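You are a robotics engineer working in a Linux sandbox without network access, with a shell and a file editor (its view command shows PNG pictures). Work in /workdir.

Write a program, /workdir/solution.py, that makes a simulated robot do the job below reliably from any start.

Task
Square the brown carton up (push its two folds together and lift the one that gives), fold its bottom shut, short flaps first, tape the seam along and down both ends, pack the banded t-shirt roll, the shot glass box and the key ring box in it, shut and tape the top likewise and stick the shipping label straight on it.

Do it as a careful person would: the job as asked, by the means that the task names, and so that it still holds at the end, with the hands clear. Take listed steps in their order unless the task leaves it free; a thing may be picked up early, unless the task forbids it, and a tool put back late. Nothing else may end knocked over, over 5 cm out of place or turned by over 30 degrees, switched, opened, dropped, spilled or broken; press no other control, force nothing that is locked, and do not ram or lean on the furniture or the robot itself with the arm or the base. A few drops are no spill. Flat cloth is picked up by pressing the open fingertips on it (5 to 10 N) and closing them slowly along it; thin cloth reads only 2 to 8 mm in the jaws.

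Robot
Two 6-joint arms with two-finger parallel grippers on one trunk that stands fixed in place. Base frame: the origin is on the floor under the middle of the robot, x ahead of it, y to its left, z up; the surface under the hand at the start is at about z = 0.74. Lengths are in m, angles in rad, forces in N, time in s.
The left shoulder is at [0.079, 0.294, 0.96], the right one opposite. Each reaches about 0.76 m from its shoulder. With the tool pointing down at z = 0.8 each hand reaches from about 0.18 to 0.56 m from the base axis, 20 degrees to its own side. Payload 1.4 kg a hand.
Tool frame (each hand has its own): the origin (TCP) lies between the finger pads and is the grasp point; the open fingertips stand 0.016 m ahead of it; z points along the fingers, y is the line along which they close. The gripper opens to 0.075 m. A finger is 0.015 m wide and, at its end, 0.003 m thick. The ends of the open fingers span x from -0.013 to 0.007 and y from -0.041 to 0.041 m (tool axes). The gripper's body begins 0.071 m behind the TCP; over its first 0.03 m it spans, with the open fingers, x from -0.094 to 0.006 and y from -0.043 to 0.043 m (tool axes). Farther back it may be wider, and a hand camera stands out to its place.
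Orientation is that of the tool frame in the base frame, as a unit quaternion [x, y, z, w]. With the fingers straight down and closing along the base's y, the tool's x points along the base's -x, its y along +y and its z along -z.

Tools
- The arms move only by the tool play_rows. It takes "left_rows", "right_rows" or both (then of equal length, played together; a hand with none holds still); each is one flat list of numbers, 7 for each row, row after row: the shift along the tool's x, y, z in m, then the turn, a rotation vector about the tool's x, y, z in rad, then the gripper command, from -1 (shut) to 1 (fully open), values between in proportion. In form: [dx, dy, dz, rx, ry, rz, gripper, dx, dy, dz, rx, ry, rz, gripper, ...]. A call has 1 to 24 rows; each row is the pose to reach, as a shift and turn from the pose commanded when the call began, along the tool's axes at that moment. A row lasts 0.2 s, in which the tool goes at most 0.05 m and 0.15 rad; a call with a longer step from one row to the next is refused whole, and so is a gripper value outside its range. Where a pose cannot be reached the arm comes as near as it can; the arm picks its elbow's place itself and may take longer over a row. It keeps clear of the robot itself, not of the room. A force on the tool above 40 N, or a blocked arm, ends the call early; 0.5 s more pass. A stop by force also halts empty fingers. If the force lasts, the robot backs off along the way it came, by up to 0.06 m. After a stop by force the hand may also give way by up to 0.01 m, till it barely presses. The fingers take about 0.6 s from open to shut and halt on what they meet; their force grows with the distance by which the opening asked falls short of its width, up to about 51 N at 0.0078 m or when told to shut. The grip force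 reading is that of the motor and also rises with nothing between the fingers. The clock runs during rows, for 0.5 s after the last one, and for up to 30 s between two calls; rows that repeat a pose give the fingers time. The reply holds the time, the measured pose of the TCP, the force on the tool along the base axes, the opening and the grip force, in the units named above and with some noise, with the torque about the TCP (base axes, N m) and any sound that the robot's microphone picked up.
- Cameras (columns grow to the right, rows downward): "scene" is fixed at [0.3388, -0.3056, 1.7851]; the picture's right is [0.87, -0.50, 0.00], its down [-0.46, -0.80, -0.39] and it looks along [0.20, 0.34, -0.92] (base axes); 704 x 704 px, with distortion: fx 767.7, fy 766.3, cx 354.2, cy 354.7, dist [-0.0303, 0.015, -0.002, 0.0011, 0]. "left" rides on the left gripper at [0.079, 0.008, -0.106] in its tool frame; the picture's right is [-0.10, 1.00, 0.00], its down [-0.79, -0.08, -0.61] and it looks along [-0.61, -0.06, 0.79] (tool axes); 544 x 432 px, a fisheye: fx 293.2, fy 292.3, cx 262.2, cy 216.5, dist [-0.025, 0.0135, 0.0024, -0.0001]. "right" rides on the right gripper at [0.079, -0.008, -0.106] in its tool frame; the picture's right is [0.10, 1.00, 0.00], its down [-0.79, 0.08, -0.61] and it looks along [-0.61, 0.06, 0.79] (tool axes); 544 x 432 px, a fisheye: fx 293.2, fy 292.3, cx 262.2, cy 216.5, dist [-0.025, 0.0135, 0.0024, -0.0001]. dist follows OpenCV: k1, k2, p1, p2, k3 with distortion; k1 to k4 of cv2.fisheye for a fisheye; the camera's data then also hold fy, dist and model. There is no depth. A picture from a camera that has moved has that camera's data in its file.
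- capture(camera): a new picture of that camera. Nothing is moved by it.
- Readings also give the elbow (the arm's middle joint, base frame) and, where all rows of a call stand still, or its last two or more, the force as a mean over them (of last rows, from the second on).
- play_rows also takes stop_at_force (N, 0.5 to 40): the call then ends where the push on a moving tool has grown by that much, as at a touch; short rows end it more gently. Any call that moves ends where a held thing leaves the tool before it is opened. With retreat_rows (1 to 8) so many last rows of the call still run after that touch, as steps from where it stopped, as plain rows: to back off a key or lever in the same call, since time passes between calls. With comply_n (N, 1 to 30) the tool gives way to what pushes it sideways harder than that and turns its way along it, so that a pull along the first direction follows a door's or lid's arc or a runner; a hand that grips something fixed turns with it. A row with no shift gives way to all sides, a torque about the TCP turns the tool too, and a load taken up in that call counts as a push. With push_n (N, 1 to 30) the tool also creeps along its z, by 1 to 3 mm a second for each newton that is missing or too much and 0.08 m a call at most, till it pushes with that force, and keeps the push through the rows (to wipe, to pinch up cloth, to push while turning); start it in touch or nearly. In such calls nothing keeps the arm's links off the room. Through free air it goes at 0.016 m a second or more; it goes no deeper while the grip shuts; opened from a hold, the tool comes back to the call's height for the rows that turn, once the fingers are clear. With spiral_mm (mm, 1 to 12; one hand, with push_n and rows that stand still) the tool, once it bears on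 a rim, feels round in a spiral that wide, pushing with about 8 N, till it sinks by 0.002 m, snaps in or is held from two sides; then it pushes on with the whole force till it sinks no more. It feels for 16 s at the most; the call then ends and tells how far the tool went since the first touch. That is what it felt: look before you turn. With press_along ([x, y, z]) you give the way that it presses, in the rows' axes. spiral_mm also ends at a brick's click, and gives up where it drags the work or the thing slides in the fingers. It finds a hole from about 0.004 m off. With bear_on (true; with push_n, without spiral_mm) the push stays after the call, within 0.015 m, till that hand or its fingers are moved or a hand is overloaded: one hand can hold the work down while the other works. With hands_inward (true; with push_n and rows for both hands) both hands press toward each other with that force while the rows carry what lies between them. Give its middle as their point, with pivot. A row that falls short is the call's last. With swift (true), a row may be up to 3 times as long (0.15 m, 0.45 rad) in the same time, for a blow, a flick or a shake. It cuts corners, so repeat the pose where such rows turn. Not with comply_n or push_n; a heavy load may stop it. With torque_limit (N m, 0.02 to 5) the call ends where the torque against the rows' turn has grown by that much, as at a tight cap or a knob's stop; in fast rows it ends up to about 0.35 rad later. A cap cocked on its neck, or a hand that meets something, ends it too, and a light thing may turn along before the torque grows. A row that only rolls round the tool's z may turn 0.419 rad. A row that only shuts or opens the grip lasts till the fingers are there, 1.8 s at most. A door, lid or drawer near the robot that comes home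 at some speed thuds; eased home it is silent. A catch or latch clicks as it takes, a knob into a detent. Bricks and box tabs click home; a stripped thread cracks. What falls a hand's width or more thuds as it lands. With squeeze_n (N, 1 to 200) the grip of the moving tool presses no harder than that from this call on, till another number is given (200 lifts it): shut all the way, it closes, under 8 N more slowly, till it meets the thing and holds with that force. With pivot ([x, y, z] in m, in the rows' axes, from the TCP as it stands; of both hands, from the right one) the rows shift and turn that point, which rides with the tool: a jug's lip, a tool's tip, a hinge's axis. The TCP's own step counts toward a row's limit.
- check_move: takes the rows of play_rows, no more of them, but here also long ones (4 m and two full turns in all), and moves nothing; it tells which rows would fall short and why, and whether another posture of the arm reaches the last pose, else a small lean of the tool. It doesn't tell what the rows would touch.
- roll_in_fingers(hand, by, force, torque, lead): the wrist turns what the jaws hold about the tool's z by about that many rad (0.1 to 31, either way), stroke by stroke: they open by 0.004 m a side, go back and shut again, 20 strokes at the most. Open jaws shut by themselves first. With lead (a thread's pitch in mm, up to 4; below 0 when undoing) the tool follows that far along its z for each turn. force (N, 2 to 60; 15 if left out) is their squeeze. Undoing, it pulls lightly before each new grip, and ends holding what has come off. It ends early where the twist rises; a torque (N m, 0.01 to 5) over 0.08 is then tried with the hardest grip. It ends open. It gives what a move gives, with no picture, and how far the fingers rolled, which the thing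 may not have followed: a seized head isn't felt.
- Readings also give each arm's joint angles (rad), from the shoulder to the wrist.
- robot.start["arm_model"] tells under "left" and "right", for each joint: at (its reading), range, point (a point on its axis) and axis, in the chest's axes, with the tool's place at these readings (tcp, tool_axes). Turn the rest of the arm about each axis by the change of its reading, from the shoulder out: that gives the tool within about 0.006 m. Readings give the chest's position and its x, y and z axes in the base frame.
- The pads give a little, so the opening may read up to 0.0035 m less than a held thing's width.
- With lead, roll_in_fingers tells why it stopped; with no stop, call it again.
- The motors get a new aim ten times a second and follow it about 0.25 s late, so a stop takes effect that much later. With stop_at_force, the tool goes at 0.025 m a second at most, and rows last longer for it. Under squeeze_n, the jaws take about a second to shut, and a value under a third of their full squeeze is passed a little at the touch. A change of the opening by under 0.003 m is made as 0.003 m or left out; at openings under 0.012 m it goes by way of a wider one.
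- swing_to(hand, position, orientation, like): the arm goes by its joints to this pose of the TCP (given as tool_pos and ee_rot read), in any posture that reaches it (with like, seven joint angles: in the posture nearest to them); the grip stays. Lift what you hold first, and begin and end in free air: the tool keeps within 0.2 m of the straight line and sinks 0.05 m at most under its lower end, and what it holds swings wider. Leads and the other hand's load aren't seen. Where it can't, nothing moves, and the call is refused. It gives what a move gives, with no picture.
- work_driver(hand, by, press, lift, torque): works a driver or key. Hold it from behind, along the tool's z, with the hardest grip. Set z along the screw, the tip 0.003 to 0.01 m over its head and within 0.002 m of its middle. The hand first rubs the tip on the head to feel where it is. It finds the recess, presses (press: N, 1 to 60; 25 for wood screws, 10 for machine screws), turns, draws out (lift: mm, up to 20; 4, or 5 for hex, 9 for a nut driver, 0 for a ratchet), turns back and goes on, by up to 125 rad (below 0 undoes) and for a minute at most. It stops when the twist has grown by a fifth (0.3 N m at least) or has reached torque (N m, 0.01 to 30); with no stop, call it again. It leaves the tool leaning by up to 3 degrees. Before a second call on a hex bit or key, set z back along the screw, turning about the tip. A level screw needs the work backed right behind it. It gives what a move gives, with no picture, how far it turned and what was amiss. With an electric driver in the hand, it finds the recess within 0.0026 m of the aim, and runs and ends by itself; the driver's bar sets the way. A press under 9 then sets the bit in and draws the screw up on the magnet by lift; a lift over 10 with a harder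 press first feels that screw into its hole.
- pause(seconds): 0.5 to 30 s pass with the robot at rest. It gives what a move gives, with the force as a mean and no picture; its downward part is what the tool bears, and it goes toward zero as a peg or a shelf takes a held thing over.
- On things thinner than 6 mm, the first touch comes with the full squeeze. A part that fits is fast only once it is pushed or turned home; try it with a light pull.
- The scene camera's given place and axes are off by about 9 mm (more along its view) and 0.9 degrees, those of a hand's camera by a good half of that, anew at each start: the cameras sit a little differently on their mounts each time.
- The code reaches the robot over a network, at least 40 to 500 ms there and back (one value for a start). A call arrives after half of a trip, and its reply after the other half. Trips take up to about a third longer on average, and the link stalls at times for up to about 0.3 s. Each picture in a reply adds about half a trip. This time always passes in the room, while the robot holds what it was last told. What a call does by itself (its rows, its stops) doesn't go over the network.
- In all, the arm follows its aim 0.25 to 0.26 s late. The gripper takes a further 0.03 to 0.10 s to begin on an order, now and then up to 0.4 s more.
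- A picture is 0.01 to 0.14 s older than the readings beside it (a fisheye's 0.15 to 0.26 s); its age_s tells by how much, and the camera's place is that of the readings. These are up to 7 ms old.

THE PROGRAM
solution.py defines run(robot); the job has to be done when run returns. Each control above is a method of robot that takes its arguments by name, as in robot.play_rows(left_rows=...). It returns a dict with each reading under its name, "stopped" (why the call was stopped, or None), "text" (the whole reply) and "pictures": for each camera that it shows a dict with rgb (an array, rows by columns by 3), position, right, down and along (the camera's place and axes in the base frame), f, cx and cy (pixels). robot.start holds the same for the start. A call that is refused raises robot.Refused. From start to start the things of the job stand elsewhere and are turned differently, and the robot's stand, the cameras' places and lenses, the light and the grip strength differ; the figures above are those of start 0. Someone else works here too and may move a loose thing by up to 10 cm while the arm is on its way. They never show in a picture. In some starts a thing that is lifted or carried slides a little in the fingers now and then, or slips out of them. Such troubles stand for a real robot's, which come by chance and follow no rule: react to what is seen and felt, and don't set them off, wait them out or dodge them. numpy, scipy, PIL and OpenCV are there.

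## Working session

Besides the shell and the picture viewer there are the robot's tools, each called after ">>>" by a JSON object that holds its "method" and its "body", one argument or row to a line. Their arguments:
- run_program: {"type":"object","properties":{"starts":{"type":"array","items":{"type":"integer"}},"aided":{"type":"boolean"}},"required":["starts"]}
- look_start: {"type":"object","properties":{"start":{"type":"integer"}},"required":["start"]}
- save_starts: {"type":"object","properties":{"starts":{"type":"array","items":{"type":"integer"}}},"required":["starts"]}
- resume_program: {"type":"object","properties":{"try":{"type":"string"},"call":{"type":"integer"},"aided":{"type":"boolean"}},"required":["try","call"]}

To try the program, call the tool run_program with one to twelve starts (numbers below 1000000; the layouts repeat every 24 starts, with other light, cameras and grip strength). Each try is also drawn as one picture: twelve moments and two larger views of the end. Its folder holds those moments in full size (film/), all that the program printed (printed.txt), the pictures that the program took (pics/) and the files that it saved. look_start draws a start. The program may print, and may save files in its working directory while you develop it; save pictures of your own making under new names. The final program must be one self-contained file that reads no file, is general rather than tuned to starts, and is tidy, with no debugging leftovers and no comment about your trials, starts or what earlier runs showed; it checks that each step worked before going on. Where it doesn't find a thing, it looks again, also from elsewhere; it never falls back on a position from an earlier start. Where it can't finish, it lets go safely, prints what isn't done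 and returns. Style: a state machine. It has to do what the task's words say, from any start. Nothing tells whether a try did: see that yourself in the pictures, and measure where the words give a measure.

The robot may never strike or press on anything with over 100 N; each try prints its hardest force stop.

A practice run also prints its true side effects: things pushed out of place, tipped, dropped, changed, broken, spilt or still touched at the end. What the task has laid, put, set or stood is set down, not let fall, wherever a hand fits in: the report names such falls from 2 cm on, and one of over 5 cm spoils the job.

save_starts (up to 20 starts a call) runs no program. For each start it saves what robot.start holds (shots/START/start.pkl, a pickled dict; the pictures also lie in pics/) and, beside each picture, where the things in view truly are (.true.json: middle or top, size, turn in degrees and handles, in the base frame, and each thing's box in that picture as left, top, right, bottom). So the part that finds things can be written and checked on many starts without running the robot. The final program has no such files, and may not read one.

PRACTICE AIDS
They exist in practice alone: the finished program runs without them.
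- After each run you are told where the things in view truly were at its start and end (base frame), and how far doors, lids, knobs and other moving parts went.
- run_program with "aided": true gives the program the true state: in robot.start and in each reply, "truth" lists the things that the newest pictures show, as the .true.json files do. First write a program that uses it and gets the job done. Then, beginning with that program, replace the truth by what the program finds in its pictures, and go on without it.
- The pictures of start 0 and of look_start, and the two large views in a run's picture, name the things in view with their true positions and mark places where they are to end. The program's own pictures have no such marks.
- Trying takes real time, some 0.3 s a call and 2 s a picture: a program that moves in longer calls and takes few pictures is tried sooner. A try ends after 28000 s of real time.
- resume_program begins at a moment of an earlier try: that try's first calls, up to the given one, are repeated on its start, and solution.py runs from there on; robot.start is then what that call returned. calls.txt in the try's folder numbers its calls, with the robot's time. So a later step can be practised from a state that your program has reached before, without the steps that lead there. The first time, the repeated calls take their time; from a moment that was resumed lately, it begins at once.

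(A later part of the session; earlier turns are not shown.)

```bash
cd /workdir; ls src dev; wc -l src/*
```

```text
dev:
build
cam.py
cmap
crop.py
dbg.py
dry
dryall
dryrun
e1.py
e10.py
e11.py
e12.py
e13.py
e14.py
e15.py
e16.py
e17.py
e18.py
e19.py
e2.py
e20.py
e21.py
e22.py
e23.py
e24.py
e25.py
e26.py
e27.py
e28.py
e29.py
e3.py
e30.py
e31.py
e32.py
e33.py
e34.py
e35.py
e36.py
e37.py
e38.py
e39.py
e4.py
e40.py
e41.py
e42.py
e43.py
e44.py
e5.py
e6.py
e7.py
e8.py
e9.py
ed.py
flaps.py
gun.py
harness.py
kin.py
last
layouts.pkl
lib.py
mk.sh
mont.py
off.py
pic
plan.py
rig.py
show
st
steps.py
tc.py
tcar.py
trec.py
tshots.py
vc
x_arm.py

src:
1_geometry.py
2_arms.py
3_things.py
4_camera.py
5_eyes.py
5_eyes_carton.py
6_calibration.py
7_bench.py
8_job.py
   139 src/1_geometry.py
   360 src/2_arms.py
    94 src/3_things.py
    74 src/4_camera.py
   198 src/5_eyes.py
   204 src/5_eyes_carton.py
   128 src/6_calibration.py
   194 src/7_bench.py
   835 src/8_job.py
  2226 total
```

```bash
cd /workdir; cat src/7_bench*
```

```text
# ------------------------------------------------------------------------------------------------ looking and handling

Held = namedtuple("Held", "name grip home")
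WHOLE_TABLE = grid(np.linspace(0.22, 0.72, 11), np.linspace(-0.42, 0.52, 19), [TABLE + 0.02])


def aside_pose(arm, azimuth):
    """A hand drawn in near its shoulder, swung outward by the azimuth."""
    axes = rot(UP, arm.side * azimuth)
    return pose(arm.base + axes @ [0.24, 0, 0.04], axes @ axes_zx([0.3, 0, -1], -X))


def carried(name, grip):
    """The load of a thing that is held by the given grip."""
    back = inv(grip)
    if name == GUN:
        balls = np.column_stack([apply(back, GUN_BALLS[:, :3]), GUN_BALLS[:, 3]])
        return Load(balls, GUN_WEIGHT, apply(back, GUN_MIDDLE), apply(back, ROLLER))
    length, width, height = GOODS[name].size
    centres = apply(back, grid([(width - length) / 2, 0, (length - width) / 2], [0], [height / 2]))
    return Load(np.column_stack([centres, [0.03] * 3]), 1.0, centres[1])


def jaws_for(name):
    return 0.06 if name == GUN else GOODS[name].size[1] + 0.02


class Bench:
    """What is known of the things on the table, and the ways to find them, take them and put them down."""

    def __init__(self, robot):
        self.rig = Rig(robot)
        self.eyes = Eyes(self.rig)
        self.arms = self.left, self.right = self.rig.arms
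        self.carton, self.places, self.clutter, self.view = None, {}, np.zeros(MAP_SHAPE), None

    def room(self, *skip):
        skip += tuple(arm.held.name for arm in self.arms if arm.held)
        boxes = [b for name, T in self.places.items() if name not in skip for b in thing_boxes(name, T)]
        return Room(boxes + (self.carton.boxes() if self.carton and CARTON not in skip else []), self.clutter)

    def travel(self, arm, goal, width=None, margin=0.02):
        arm.travel(goal, self.room(), width, margin)

    def rest(self, arm, azimuth=0):
        if not near(arm.goal, aside_pose(arm, azimuth), 0.02, 8):
            self.travel(arm, aside_pose(arm, azimuth), margin=0.015)

    def swing_out(self, arm, points=WHOLE_TABLE, liked=55, allowed=0.0):
        """Rests an arm where it hides the least of the points from the scene camera."""
        def cost(azimuth):
            return max(self.eyes.hidden(points, arm, aside_pose(arm, azimuth)), allowed) + 0.0002 * abs(azimuth - liked)

        self.rest(arm, min((a for a in (-15, 0, 20, 40, 55, 70, 85, 100, 115) if a > liked - 20), key=cost))

    def clear_view(self, points, arms, allowed=0.03):
        for arm in arms:
            if self.eyes.hidden(points, arm) > allowed:
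                self.swing_out(arm, points, 0, allowed)

    def peer(self, arm, target):
        """A picture of a place from a hand's camera."""
        def eye(turn, pitch, distance):
            way = heading(arm.bearing(target) + turn)
            along = way * cos(pitch) - UP * sin(pitch)
            return [tip(target - distance * along, axes_zx(along, -way - UP) @ rot(Y, 18), CAMERA_IN_TOOL)]

        options = itertools.product((0, -25, 25), (40, 55, 70, 85, 100), (0.25, 0.3, 0.35))
        best = choose(arm, eye, options, replace(self.room(), other_arm=arm.other.shape()), hand_balls(WIDE_OPEN),
                      lambda turn, pitch, distance: 0.002 * (abs(turn) + abs(pitch - 80)))
        self.travel(arm, eye(*best)[0], WIDE_OPEN)
        return self.eyes.hand(arm)

    def views(self, points, arms):
        """Views of some points: from above, then with the arms swung right out, then from the hands' cameras."""
        if self.eyes.last.outside(points).mean() < 0.5:
            self.clear_view(points, arms)
            yield self.eyes.scene()
            for arm in arms:
                self.swing_out(arm, points)
            yield self.eyes.scene()
        middle = points.mean(0)
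        for arm in sorted(arms, key=lambda arm: -arm.side * middle[1]):
            for shift in ((0, 0), (0.12, 0), (-0.08, 0), (0, 0.13), (0, -0.13)):
                with suppress(Trouble):
                    yield self.peer(arm, middle + [*shift, 0])
            self.rest(arm, 20)

    def search(self, what, finder, points, arms=None):
        for view in self.views(points, self.arms if arms is None else arms):
            found = finder(view)
            if found is not None:
                self.view = view
                return found
        raise Trouble(f"the {what} is not to be seen")

    def find(self, name, arms=None):
        """Finds a loose thing afresh, near where it was last seen."""
        was = self.places[name]
        points = np.vstack([box_points(b, 3) for b in thing_boxes(name, was)])
        self.places[name] = self.search(name, lambda view: find_thing(view, name, was), points, arms)
        return self.places[name]

    def find_carton(self, arms=None, finder=None):
        guess = self.carton
        points = np.vstack([box_points(b, 3) for b in guess.boxes()])
        self.carton = self.search(CARTON, lambda view: (finder or find_carton)(view, guess), points, arms)
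        return self.carton

    def approach(self, name, arm, pose_for, width, arms=None):
        """Brings a hand to the pose that `pose_for` gives for a thing's place, and makes sure that the thing is still there."""
        for _ in range(3):
            place = self.places[name]
            self.travel(arm, pose_for(place), width, 0.015)
            if still_there(self.eyes.hand(arm), name, place) or still_there(self.eyes.scene(), name, place):
                return place
            if near(self.find(name, arms), place, 0.005, 4):
                self.travel(arm, pose_for(place), width, 0.015)
                return place
        raise Trouble(f"the {name} does not stay in its place")

    def pick_up(self, name, arm, grip_for, arms=None):
        """Takes a thing from the table by the grip that `grip_for` gives for its place, and returns that grip."""
        width, squeeze = (HANDLE_WIDTH, 200) if name == GUN else (GOODS[name].size[1], GOODS[name].squeeze)
        place = self.approach(name, arm, lambda T: backed(T @ grip_for(T), 0.065), jaws_for(name), arms)
        grip = grip_for(place)
        arm.move(place @ grip, step=0.02)
        if arm.at[2, 3] - arm.goal[2, 3] > 0.012 or abs(arm.grip(0, squeeze) - width) > 0.006:
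            raise Trouble(f"the {name} is not in the jaws")
        arm.held, arm.load = Held(name, grip, place), carried(name, grip)
        arm.move(raised(place @ grip, 0.06), step=0.02)
        if arm.opening < width - 0.008:
            raise Trouble(f"the {name} has slipped out")
        return grip

    def set_down(self, arm, place):
        name, T = arm.held.name, place @ arm.held.grip
        self.travel(arm, raised(T, 0.05))
        arm.move(raised(T, 0.003), step=0.015)
        arm.load = Load()
        arm.move(raised(T, -0.002), hold=1)
        arm.grip(jaws_for(name))
        arm.held, self.places[name] = None, place
        arm.move(backed(T, 0.065))

    def draw_clear(self, arm):
        """After a setback: lets go of a flap, and draws the hand off whatever it touches."""
        if arm.held and arm.opening < 0.01:
            name, grip, home = arm.held
            self.places[name], arm.held = level(*(arm.at @ inv(grip))[:2, 3], home[2, 3], yaw_of(home)), None
        arm.move(arm.at, ORIGIN)
        if arm.held:
            ways = [moved(arm.at, [0, arm.side * aside, 0.03]) for aside in (0.02, 0)]
        else:
            arm.load = Load()
            arm.grip(max(arm.opening, 0.02))
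            ways = [raised(backed(arm.at, back), up) for back, up in ((0.045, 0.015), (0.02, 0.035), (0, 0.04), (0.04, 0))]
        ways = [T for T in ways if arm.reach(T) > 0.03]
        if ways:
            arm.move(ways[0], step=0.015)

    def let_go(self):
        """Draws both hands clear and sets down what they hold."""
        for arm in self.arms:
            with suppress(Trouble):
                self.draw_clear(arm)
        for arm in self.arms:
            if arm.held:
                with suppress(Trouble):
                    self.rest(arm.other)
                with suppress(Trouble):
                    self.set_down(arm, arm.held.home)

    def free_spot(self, name, spots, liked, arm, grips, room):
        """The place for a thing, of the spots (x, y, yaw), that is clear and near the liked one, and where the hand can
        take it by each kind of grip; `grips` lists for each kind the grips that would do."""
        outline = np.vstack([box_points(b, 4) for b in thing_boxes(name, pose())])
        places = np.array([level(x, y, liked[2, 3], yaw) for x, y, yaw in spots])
        points = outline @ np.swapaxes(places[:, :3, :3], 1, 2) + places[:, None, :3, 3]
        clear = np.minimum(room.distances(points).min((1, 2)), points[..., 0].min(1) - TABLE_EDGE + 0.015)
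        cost = 12 * np.maximum(0.025 - clear, 0) + 0.06 * self.eyes.last.outside(points).any(1)
        cost += np.linalg.norm(spots[:, :2] - liked[:2, 3], axis=1) + 0.0005 * np.abs(wrapped(spots[:, 2] - yaw_of(liked)))
        best = np.argsort(cost)[:1500]
        best = best[clear[best] > 0.003]
        if not len(best):
            raise Trouble(f"there is no room for the {name}")
        tool = hand_balls(jaws_for(name))
        eases = np.min([np.max([ease(arm, places[best, None] @ [grip, raised(grip, 0.06), backed(grip, 0.065)], room, tool)
                                for grip in kind], 0) for kind in grips], 0)
        k = np.argmin(cost[best] + 3 * np.maximum(0.2 - eases, 0))
        note("spot", name, spots[best[k]], round(clear[best[k]], 3), round(eases[k], 2))
        return places[best[k]]
```

```bash
cd /workdir; cat src/8_job.py | sed -n 1,420p
```

```text
# ---------------------------------------------------------------------------------------------------- poses for steps

# Joint angles at which a hand's camera sees the table from many sides.
CALIBRATION_POSTURES = np.array([(-0.1, -0.8, 2.3, 0.7, 1.4, -1.3), (1.2, 0.6, 1.6, 1.0, 2.2, -1.2), (1.1, 0.6, 1.8, 0.7, 2.7, -0.7),
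                                 (0.7, 0.4, 1.3, 1.0, 2.0, 1.0), (0.6, 0.6, 1.5, 0.8, 1.2, 1.4), (0.1, 0.0, 2.7, -0.6, 0.7, 1.1),
                                 (0.0, 0.5, 1.8, 1.2, 0.8, 1.5), (-0.5, 0.8, 1.4, 1.3, 0.8, 0.5)])
LATCH_SPOT, TAPE_SPOT = (0.37, 0.06, 73), (0.43, 0.012, 23)
FLATS = [lying(*spot, FLAT_SHEAR) for spot in grid(np.arange(0.42, 0.471, 0.01), np.arange(-0.04, 0.121, 0.02), range(60, 86, 5))]
CARTON_AREA = [box(level(x, y, TABLE, yaw), [-0.11, -0.08, 0], [0.11, 0.08, 0.25]) for x, y, yaw in (LATCH_SPOT, TAPE_SPOT, (0.36, 0.04, 5))]
SPADE_JAWS, HOLD_JAWS = 0.05, 0.07

# The way (x, y, z, yaw) of the axis that the carton swings about: up till it hangs, then down as it rolls off its far edge.
SWING_WAY = ((0.43, 0.01, 0.87, 20), (0.42, 0.02, 0.90, 12), (0.41, 0.035, 0.915, 4), (0.405, 0.04, 0.885, 0), (0.375, 0.04, 0.865, 0),
             (0.35, 0.04, 0.828, 0))


def top_grip(height, lean=0, flip=0, tilt=0, along=0.0):
    """The grip on a good from above, across its width, in the good's frame."""
    return pose([along, 0, height], rot(UP, flip) @ rot(X, tilt) @ rot(Y, lean) @ DOWN)


def packing_grip(good, flip):
    return top_grip(good.grip_height, 7, flip) @ pose([0.008, 0, 0])


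def carry_grip(lean):
    """The grip on the gun's handle that reaches it wherever it lies, in the gun's frame."""
    return pose([0.03, 0, -0.004], axes_zx([sin(lean), 0, -cos(lean)], -X))


def crease_frame(carton):
    """The frame on the table under the crease that the right wall turns about: x to the far end, y to the left fold."""
    crease = apply(carton.frame, [-HALF_LONG + HALF_WIDE * sin(carton.shear), 0, 0])
    return level(crease[0], crease[1], TABLE, yaw_of(carton.frame) - 90)


def pin_pose(C, x, z, lean=22):
    """The shut left fingers at the near edge of the lowest flap."""
    return C @ tip([x, 0.11, z], axes_zx([sin(lean), 0, -cos(lean)], Y))


def spade_pose(C, angle, radius=None, along=-0.07):
    """The right hand's lower finger under the right wall, when that has risen by the angle."""
    radius = radius or max(0.136 - 0.0004 * angle, 0.128)
    place = [along, -radius * cos(angle) - 0.002 * sin(angle), 0.001 + radius * sin(angle)]
    axes = rot(UP, max(-15 - yaw_of(C), 0) * cos(angle / 2) ** 2) @ axes_zx([0, 1.4, -1], -X)
    return C @ tip(place, axes, FINGERTIP - np.sign(axes[2, 1]) * SPADE_JAWS / 2 * Y)


def pinch_pose(flap, along, lean, flip, depth=0.062, askew=0):
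    """The pinch on a flap's free edge."""
    return flap @ pose([along, 0, depth], rot(X, askew) @ axes_zy([sin(lean), 0, -cos(lean)], flip * Y))


def on_flap(carton, k, angle, along, radius=0.058, off=0.004):
    """The place just outside a flap that is folded in by the angle."""
    return apply(carton.flap(k, angle), [along, -off, radius])


def flap_push(carton, k, angle, force):
    """A push that folds a flap, kept steep so that it does not shove the carton away."""
    return force * (0.6 * cos(angle) * carton.hinge(k)[:3, 1] - UP)


def hold_pose(S, place, across, pitch):
    """The open right fingers astride the seam, in the frame S of the carton's top."""
    axes = axes_zx([cos(across) * cos(pitch), sin(across) * cos(pitch), -sin(pitch)], -heading(across))
    return S @ tip(place, axes, FINGERTIP + 0.007 * X)


def label_spot(carton):
    """The frame in which the label is to lie: along the carton's top, a little beside the seam."""
    return raised(carton.frame, HALF_HIGH) @ pose([0, 0.022, 0])


def wiper_pose(S, s, y, z=0.0):
    return S @ tip([s, y, z], axes_zx([-0.1, -0.7, -1], Y))


def nip_pose(L, place, pitch, askew, flip, jaws=0.0):
    """The tip of the lower finger at a place in a label's frame, with the jaws one above the other."""
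    return L @ tip(place, rot(Y, pitch) @ axes_zy(heading(askew), flip * UP), FINGERTIP - flip * jaws / 2 * Y)


# ------------------------------------------------------------------------------------------------------------ taping

class Stroke:
    """One stroke of the tape gun, whose roller finds the carton's top, walls and edges by feel.

    The roller's places are given in the frame S of the carton's top: s along the seam, z above the top, y beside the seam."""

    WAY_IN = ((-0.03, 0.045, 85, 0.11), (-0.075, 0.035, 94, 0.052), (-0.125, 0.027, 94, 0.025, 5), (-0.141, 0, 94, 0.012, 5))
    ROUND_EDGE = ((0, -0.007), (0, -0.002), (0, 0.001), (0, 0.004), (0, 0.007), (0.001, 0.009), (0.002, 0.011), (0.004, 0.012),
                  (0.006, 0.014), (0.009, 0.015), (0.012, 0.016), (0.013, 0.017), (0.013, 0.017))

    def __init__(self, arm, eyes, S):
        self.arm, self.eyes, self.S, self.along = arm, eyes, S, S[:3, 0]
        self.grip, self.sounds, self.top, self.near_wall = raised(arm.held.grip, 0.004), arm.rig.sounds, 0.0, None

    def pose(self, s, z, slope, y=0.0, lean=0):
        """The hand's pose with the gun's handle raised by the slope and leaning to +y."""
        x_axis, y_axis = -X * cos(slope) - UP * sin(slope), -X * sin(slope) + UP * cos(slope)
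        axes = rot(X, -lean) @ np.column_stack([x_axis, y_axis, np.cross(x_axis, y_axis)])
        return self.S @ tip([s, y, self.top + z], axes, ROLLER) @ self.grip

    def move(self, places, push=None, **pace):
        self.arm.move([self.pose(*place) for place in places], push, **pace)

    def roller(self):
        s, _, z = apply(inv(self.S) @ self.arm.at @ inv(self.grip), ROLLER)
        return s, z - self.top

    def check_grip(self):
        seen = gun_grip(self.eyes.hand(self.arm), self.arm.at)
        if np.linalg.norm(apply(self.grip @ inv(seen), ROLLER) - ROLLER) > 0.006:
            self.grip = seen

    def expect(self, rips, on_top=False):
        """Makes sure that tape has been heard to come off the roll, and has not snapped."""
        note("roller", 1000 * np.array(self.roller()), self.sounds.count("rip"))
        if on_top and abs(self.roller()[1] - ROLLER_RADIUS) > 0.008:
            raise Trouble("the roller does not run on the carton")
        if "snap" in self.sounds or self.sounds.count("rip") < rips:
            raise Trouble("the tape does not take hold")

    def up_near_end(self):
        self.check_grip()
        self.move([self.WAY_IN[1], (-0.075, 0.006, 94, 0.052)], [ORIGIN, -4 * UP], step=0.006, hold=2)
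        self.top = self.roller()[1] - ROLLER_RADIUS
        note("top", self.top)
        # The hanging gun strains the wrist. So the way down ends with a small rise and the push with a lean, which let friction bear a part.
        beside_wall = [(-0.141, z, 94, -0.004, 5) for z in (-0.044, -0.044, -0.04, -0.036)]
        self.move([*self.WAY_IN[1:], *beside_wall], ORIGIN, step=0.02)
        self.check_grip()
        self.sounds.clear()
        push = 4 * self.along
        self.move([(-0.11, -0.036, 94, -0.004, 5)] * 5, [push] * 3 + [push + lean * self.S[:3, 1] for lean in (0.6, 1.2)], step=0.006, hold=1)
        check("wall", self.S)
        self.expect(0)
        wall = self.near_wall = self.roller()[0]
        for higher in (0, 0.006):
            edge = [(wall + s, z + higher, 94, 0, 5) for s, z in self.ROUND_EDGE]
            self.move([*edge, (wall + 0.021, ROLLER_RADIUS, 95, 0, 4)], [push + 0.5 * UP, *[2.5 * self.along] * (len(edge) - 1), -5.5 * UP], step=0.006)
            note("  edge", 1000 * (self.roller() - np.array([wall, 0])))
            if self.roller()[1] > 0.005:
                break
        else:
            raise Trouble("the roller does not get over the edge")
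        self.move([(wall + 0.055, ROLLER_RADIUS, 98)], step=0.008)
        check("top", self.S)
        self.expect(3, on_top=True)

    def along_seam(self):
        self.check_grip()
        self.move([(0.0, ROLLER_RADIUS, 90), (0.06, ROLLER_RADIUS + 0.005, 50)], step=0.01, turn=3.5)
        check("mid", self.S)
        self.expect(6, on_top=True)

    def down_far_end(self):
        self.check_grip()
        self.move([(self.near_wall + 0.195, ROLLER_RADIUS + 0.007, 42)], step=0.01, turn=3.5)
        z = self.roller()[1]
        for s in self.near_wall + np.arange(0.2, 0.28, 0.005):
            self.move([(s, z, 42)])
            if self.roller()[1] < z - 0.005:
                break
        note("far edge", s - self.near_wall)
        self.move([(self.roller()[0], z - 0.025, 42)], -5 * self.along, step=0.005)
        wall, laid = self.roller()[0], self.sounds.count("rip")
        self.move([(wall, z - 0.012, 42)], step=0.005)
        self.move([(wall, z - 0.03, 42), (wall, z - 0.054, 42)], -5 * self.along - 1.5 * UP, step=0.006)
        check("down", self.S)
        self.expect(laid + 1)
        z = self.roller()[1]
        self.move([(wall + 0.01, z, 45), (wall + 0.045, z + 0.01, 55), (wall + 0.035, 0.05, 60)], ORIGIN, step=0.012)
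        note("sounds", Counter(self.sounds))

    def withdraw(self):
        """After a setback: takes the gun off the wall or top that it is at, and up above the carton."""
        s, z = self.roller()
        if self.arm.opening < HANDLE_WIDTH / 2:
            return
        if s < -0.09:
            self.move([(-0.141, min(z, 0), 94, 0.012, 5), *self.WAY_IN[::-1]], ORIGIN, step=0.02)
        else:
            off = moved(self.arm.at, max(0.15 - s, 0) * (z < 0 < s - 0.09) * self.along)
            self.arm.move([off, raised(off, 0.05 - z)], ORIGIN, step=0.015)


# --------------------------------------------------------------------------------------------------------------- job

class Job(Bench):
    """The state machine. Each state looks at how things stand, does one step, checks it and names the next state."""

    TRIES = 4
    STEPS = ("square the carton up", "fold and tape the bottom", "pack the goods", "fold and tape the top",
             "put the tape gun back", "stick the label on")
    AFTER_SETBACK = {"prise": "place_flat", "square_up": "place_flat", "stand_up": "place_flat", "fold_short": "open_long", "latch": "open_long",
                     "open_long": "close", "shut_long": "close", "tape": "close"}

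    def __init__(self, robot):
        super().__init__(robot)
        self.state, self.steps_done, self.setbacks = "calibrate", 0, Counter()
        self.gun_home = self.gun_stand = self.opening_area = None
        self.to_park, self.to_pack = list(GOODS), list(GOODS)

    @property
    def task(self):
        return self.state, self.steps_done, len(self.to_park), len(self.to_pack)

    def run(self):
        while self.state:
            try:
                self.step()
            except Trouble as trouble:
                print(f"{self.state}: {trouble}")
                self.let_go()
                self.setbacks[self.task] += 1
                if self.setbacks[self.task] >= self.TRIES:
                    print("Not done: " + "; ".join(self.STEPS[self.steps_done:]))
                    return
                self.state = self.AFTER_SETBACK.get(self.state, self.state)

    def step(self):
        if self.left.held or self.right.held:
            raise Trouble("a hand is not free")
        self.state = getattr(self, self.state)()

    def calibrate(self):
        """Works out how far the arms and cameras are off, from how the hands' cameras see the things on the table."""
        for arm in self.arms:
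            self.swing_out(arm)
        scene, hand_views = self.eyes.scene(), []
        places = {name: T for name in LOOKS if (T := find_thing(scene, name)) is not None}
        if flat := find_flat(scene):
            places[CARTON] = level(*flat.frame[:3, 3], yaw_of(flat.frame))
        for arm in self.arms:
            for T in Links(arm.side).forward(CALIBRATION_POSTURES)[0]:
                self.travel(arm, T, 0.0, 0.015)
                arm.move(T, hold=1)
                view = self.eyes.hand(arm)
                hand_views.append((arm.side, arm.read, view))
            self.swing_out(arm)
        marks, after = landmarks(scene, places), self.eyes.scene()
        unmoved = [(middle, look) for middle, look in marks if look.likeness(after, look.points + middle * [1, 1, 0]) > 0.85]
        if len(unmoved) < max(len(marks) - 2, 5):
            raise Trouble("the things have moved meanwhile")
        self.eyes.calibration = calibrated(scene, unmoved, hand_views)
        for arm in self.arms:
            arm.adopt(self.eyes.calibration.links[arm.side])
        return "survey"

    def survey(self):
        """Finds all things, maps the clutter, and picks the places for opening the carton and for the tape gun."""
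        for arm in self.arms:
            self.swing_out(arm)
        table, view = WHOLE_TABLE, self.eyes.scene()
        carton, places = find_flat(view) or self.search(CARTON, find_flat, table[np.abs(table[:, 1] - 0.05) < 0.2]), {}
        for name in LOOKS:
            places[name] = find_thing(view, name)
            if places[name] is None:
                side = 1 if name == GUN or (name in GOODS and GOODS[name].hand == "left") else -1
                places[name] = self.search(name, lambda other: find_thing(other, name), table[side * table[:, 1] > 0])
        self.carton, self.places, self.gun_home = carton, places, places[GUN]
        corners = ((self.left, 0.55, 0.44), (self.left, 0.3, 0.36), (self.right, 0.3, -0.36))
        self.clutter = clutter_map([view, *(self.peer(arm, np.array([x, y, TABLE])) for arm, x, y in corners)], self.room().boxes)
        grips = [[TAPE_GRIP], [carry_grip(lean) for lean in (15, 25, 35)]]
        spots = grid(np.arange(0.34, 0.59, 0.015), np.arange(0.15, 0.37, 0.015), np.arange(50, 101, 10))
        self.gun_stand = self.free_spot(GUN, spots, level(0.47, 0.26, GUN_HEIGHT, 70), self.left, grips, Room(CARTON_AREA, self.clutter))
        flat = max(FLATS, key=lambda flat: self.opening_room(flat, self.room(CARTON, *GOODS)))
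        self.opening_area = [flat.boxes()[0], box(crease_frame(flat), [-0.09, -0.27, 0], [0.05, 0, 0.02])]
        return "park"

    def park(self):
        """Moves the next good out of the area that the carton and the gun need."""
        if not self.to_park:
            return "place_flat"
        name = self.to_park[0]
        good = GOODS[name]
        arm, tool, packing = getattr(self, good.hand), hand_balls(jaws_for(name)), [packing_grip(good, flip) for flip in (0, 180)]
        room = Room(self.room(name).boxes + CARTON_AREA + self.opening_area + thing_boxes(GUN, self.gun_stand), self.clutter)

        def grip_for(place):
            def poses(*option):
                return [backed(place @ top_grip(good.grip_height, *option), back) for back in (0, 0.065)]

            options = itertools.product(range(-50, 51, 10), (0, 180), (0, -10, 10, -18, 18), (0, -0.022, 0.022))
            return top_grip(good.grip_height, *choose(arm, poses, options, self.room(name), tool,
                                                      lambda lean, flip, tilt, along: 0.004 * abs(lean) + 0.012 * abs(tilt) + 4 * abs(along)))

        place = self.find(name)
        packable = max(ease(arm, [place @ grip, raised(place @ grip, 0.07)], room, tool) for grip in packing) > 0.15
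        if not packable or room.distances(box_points(thing_boxes(name, place)[0], 4)).min() < 0.025:
            grip = self.pick_up(name, arm, grip_for)
            spots = grid(np.arange(0.24, 0.62, 0.02), arm.side * np.arange(0.18, 0.6, 0.02), np.arange(-180, 180, 15))
            liked = level(0.27, arm.side * 0.32, TABLE, 0 if grip[0, 0] < 0 else 180)
            self.set_down(arm, self.free_spot(name, spots, liked, arm, [[grip], packing], room))
        self.to_park.pop(0)
        return "park"

    def opening_room(self, flat, room):
        """How much room the hands and the walls have if the flat carton is opened where it is (1 for a comfortable amount)."""
        C = crease_frame(flat)
        pins = [pin_pose(C, -0.139, 0.025, 33), pin_pose(C, -0.12, -0.012)]
        spades = [spade_pose(C, 0, 0.172), spade_pose(C, 5, 0.18), spade_pose(C, 5, 0.175, -0.03), spade_pose(C, 140, along=-0.03)]
        hand = room.clearances(self.right, self.right.solve(spades)[0], hand_balls(SPADE_JAWS))[:, 1 + len(STAND):].min()
        walls = np.vstack([box_points(flat.boxes()[0], 8), apply(C, grid(np.linspace(-0.125, 0.125, 8), [0.26], [0.05]))])
        return min(self.left.reach(pins).min() / 0.2, self.right.reach(spades).min() / 0.2, hand / 0.02 + 0.5, room.distances(walls).min() / 0.025)

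    def slide_flat(self, goal):
        """One stroke of two pressing fingertips that takes the flat carton toward a goal, by 50 degrees at most."""
        yaw = yaw_of(self.carton.frame)
        turn = wrapped(yaw_of(goal) - yaw)
        stroke = turn / np.ceil(max(abs(turn), 1) / 50)
        start, end = level(*self.carton.frame[:2, 3], TABLE, yaw), level(*goal[:2, 3], TABLE, yaw + stroke)
        room, outline = self.room(CARTON), grid(np.linspace(-0.18, 0.18, 9), np.linspace(-0.125, 0.125, 7), [0.005])

        def way_by(dx, dy, late):
            middle = level(*(start[:2, 3] + end[:2, 3]) / 2 + [dx, dy], TABLE, yaw + late * stroke)
            last = end if stroke == turn else moved(end, [dx, dy, 0])
            return [blend(A, B, t) for A, B in ((start, middle), (middle, last)) for t in (0.34, 0.67, 1)]

        def cost(option):
            points = np.array([apply(T, outline) for T in way_by(*option)])
            clear = np.minimum(room.distances(points).min((1, 2)), points[..., 0].min(1) - 0.165)
            return np.hypot(*option[:2]) + 0.02 * abs(option[2] - 0.5) + 5 * np.maximum(0.012 - clear, 0).sum()

        way = way_by(*min(itertools.product((0, -0.02, 0.02, 0.04), np.arange(-0.06, 0.061, 0.02), (0.5, 0.1, 0.9)), key=cost))

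        def finger_way(arm):
            def poses(lean, swing):
                outward = arm.side * heading(90 - yaw - stroke / 2 + swing)
                spot = outward / np.abs(outward[:2] / [0.15, 0.1]).max()
                return [tip(apply(T, spot), axes_zx([sin(lean), -0.25 * arm.side, -cos(lean)], -X)) for T in (start, *way)]

            options = grid(range(-10, 41, 5), range(-30, 31, 10))
            return poses(*choose(arm, poses, options, room, hand_balls(0), lambda lean, swing: 0.004 * (abs(lean) + abs(swing))))

        fingers = {arm: finger_way(arm) for arm in self.arms}
        for arm, poses in fingers.items():
            self.travel(arm, raised(poses[0], 0.045), 0.0)
        self.rig.go({arm: [raised(poses[0], 0.006)] * 2 for arm, poses in fingers.items()}, step=0.008, hold=1,
                    push=dict.fromkeys(self.arms, [ORIGIN, -5 * UP]))
        fingers = {arm: np.array([moved(T, (arm.at - poses[0])[:3, 3]) for T in poses]) for arm, poses in fingers.items()}
        self.rig.go({arm: poses[1:] for arm, poses in fingers.items()}, step=0.012, hold=1,
                    push={arm: 2 * unit(np.diff(poses[:, :3, 3], axis=0) + 1e-6) - 5 * UP for arm, poses in fingers.items()})
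        for _ in range(2):
            lags = {arm: (poses[-1] - arm.at)[:3, 3] * [1, 1, 0] for arm, poses in fingers.items()}
            note("lags", [(1000 * lag).round() for lag in lags.values()])
            self.rig.go({arm: moved(arm.goal, np.clip(lag, -0.012, 0.012)) for arm, lag in lags.items()}, step=0.006)
        self.rig.go({arm: [arm.at, raised(arm.at, 0.045)] for arm in self.arms}, step=0.02, push=dict.fromkeys(self.arms, ORIGIN))
        self.carton = lying(*way[-1][:2, 3], yaw_of(way[-1]), FLAT_SHEAR)

    def place_flat(self):
        """Slides the flat carton to where it can be opened, with its bottom end toward the robot."""
        for _ in range(8):
            carton = self.find_carton()
            if carton.standing:
                return "fetch_gun"
            if carton.shear < 78:
                return "square_up" if carton.shear > 15 else "stand_up"
            now, *rooms = np.minimum([self.opening_room(flat, self.room(CARTON)) for flat in (carton, *FLATS)], 1.3)
            note("opening room", now, max(rooms))
            if now > min(max(rooms) - 0.35, 0.8) and 53 < yaw_of(carton.frame) < 92:
                return "prise"
            self.slide_flat(FLATS[np.argmax([room - np.dot(apart(flat.frame, carton.frame), (1, 0.003)) for flat, room in zip(FLATS, rooms)])].frame)
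        raise Trouble("the flat carton does not follow the fingers")

    def prise(self):
        """Pins the lowest flap by the ledge that juts out, then pushes the right fold toward the left one and lifts it."""
        left, right, C = self.left, self.right, crease_frame(self.carton)
        feel = {left: pin_pose(C, -0.139, 0), right: spade_pose(C, 0, 0.172)}
        for arm, jaws in zip(self.arms, (0.0, SPADE_JAWS)):
            self.travel(arm, raised(feel[arm], 0.025), jaws, 0.015)
        self.rig.go({arm: raised(T, -0.007) for arm, T in feel.items()}, step=0.003, hold=1)
        floor = {arm: arm.at[2, 3] - T[2, 3] for arm, T in feel.items()}
        hover = {left: raised(feel[left], floor[left] + 0.004), right: raised(feel[right], floor[right] + 0.002)}
        self.rig.go(hover, step=0.005)
        for arm, T in hover.items():
            arm.settle(T, 2)
        left.move(moved(left.goal, 0.018 * C[:3, 0]), step=0.003)
        note("slid", left.at[2, 3] - feel[left][2, 3] - floor[left])
        ledge = moved(left.goal, 0.003 * C[:3, 0] - 0.005 * UP)
        left.move([ledge, ledge], [ORIGIN, 3 * C[:3, 0] - 12 * UP], step=0.003, hold=1)
        note("ledge", left.at[2, 3] - feel[left][2, 3] - floor[left], list(floor.values()), apply(inv(C) @ left.at, FINGERTIP))
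        if left.at[2, 3] - feel[left][2, 3] - floor[left] > 0.0048:
            raise Trouble("the fingers have missed the ledge")

        def spade(angle):
            return raised(spade_pose(C, angle), (floor[right] + 0.001) * cos(angle))

        right.move(spade(0), step=0.004)
        right.move([spade(a) for a in range(2, 25, 2)])
        note("lag", right.at[:3, 3] - right.goal[:3, 3])
        if right.goal[2, 3] - right.at[2, 3] < 0.007:
            raise Trouble("the fold rises without the walls opening")
        right.move([spade(a) for a in range(26, 47, 2)], hold=2)
        check("up")
        right.move([spade(a) for a in range(40, 4, -5)] + [spade_pose(C, 5, 0.18)], step=0.02)
        self.unpin()
        self.carton = lying(*apply(C, [0.005, HALF_LONG - HALF_WIDE * sin(77), 0])[:2], yaw_of(C) + 90, 77.0)
        check("prised")
        return "square_up"

    def unpin(self):
        self.left.move([self.left.at, raised(backed(self.left.at, 0.03), 0.005)], ORIGIN, step=0.01)

    def square_up(self):
        """Pins the lowest flap further in and takes the walls well past square, from where they spring back to it."""
        left, right, C = self.left, self.right, crease_frame(self.carton)
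        risen = np.clip(82 - self.carton.shear, 3, 50)

        def spade(angle, radius=None):
            return spade_pose(C, angle, radius, -0.03)

        self.travel(left, pin_pose(C, -0.139, 0.025, 33), 0.0, 0.015)
        self.travel(right, spade(risen, 0.177), SPADE_JAWS, 0.015)
        pin = pin_pose(C, -0.111, 0, 33)
        left.move([pin_pose(C, -0.135, 0.013, 33), raised(pin, 0.013), pin, pin], [ORIGIN] * 3 + [-15 * UP], step=0.005, hold=1)
        note("pin", left.at[2, 3] - pin[2, 3])
```

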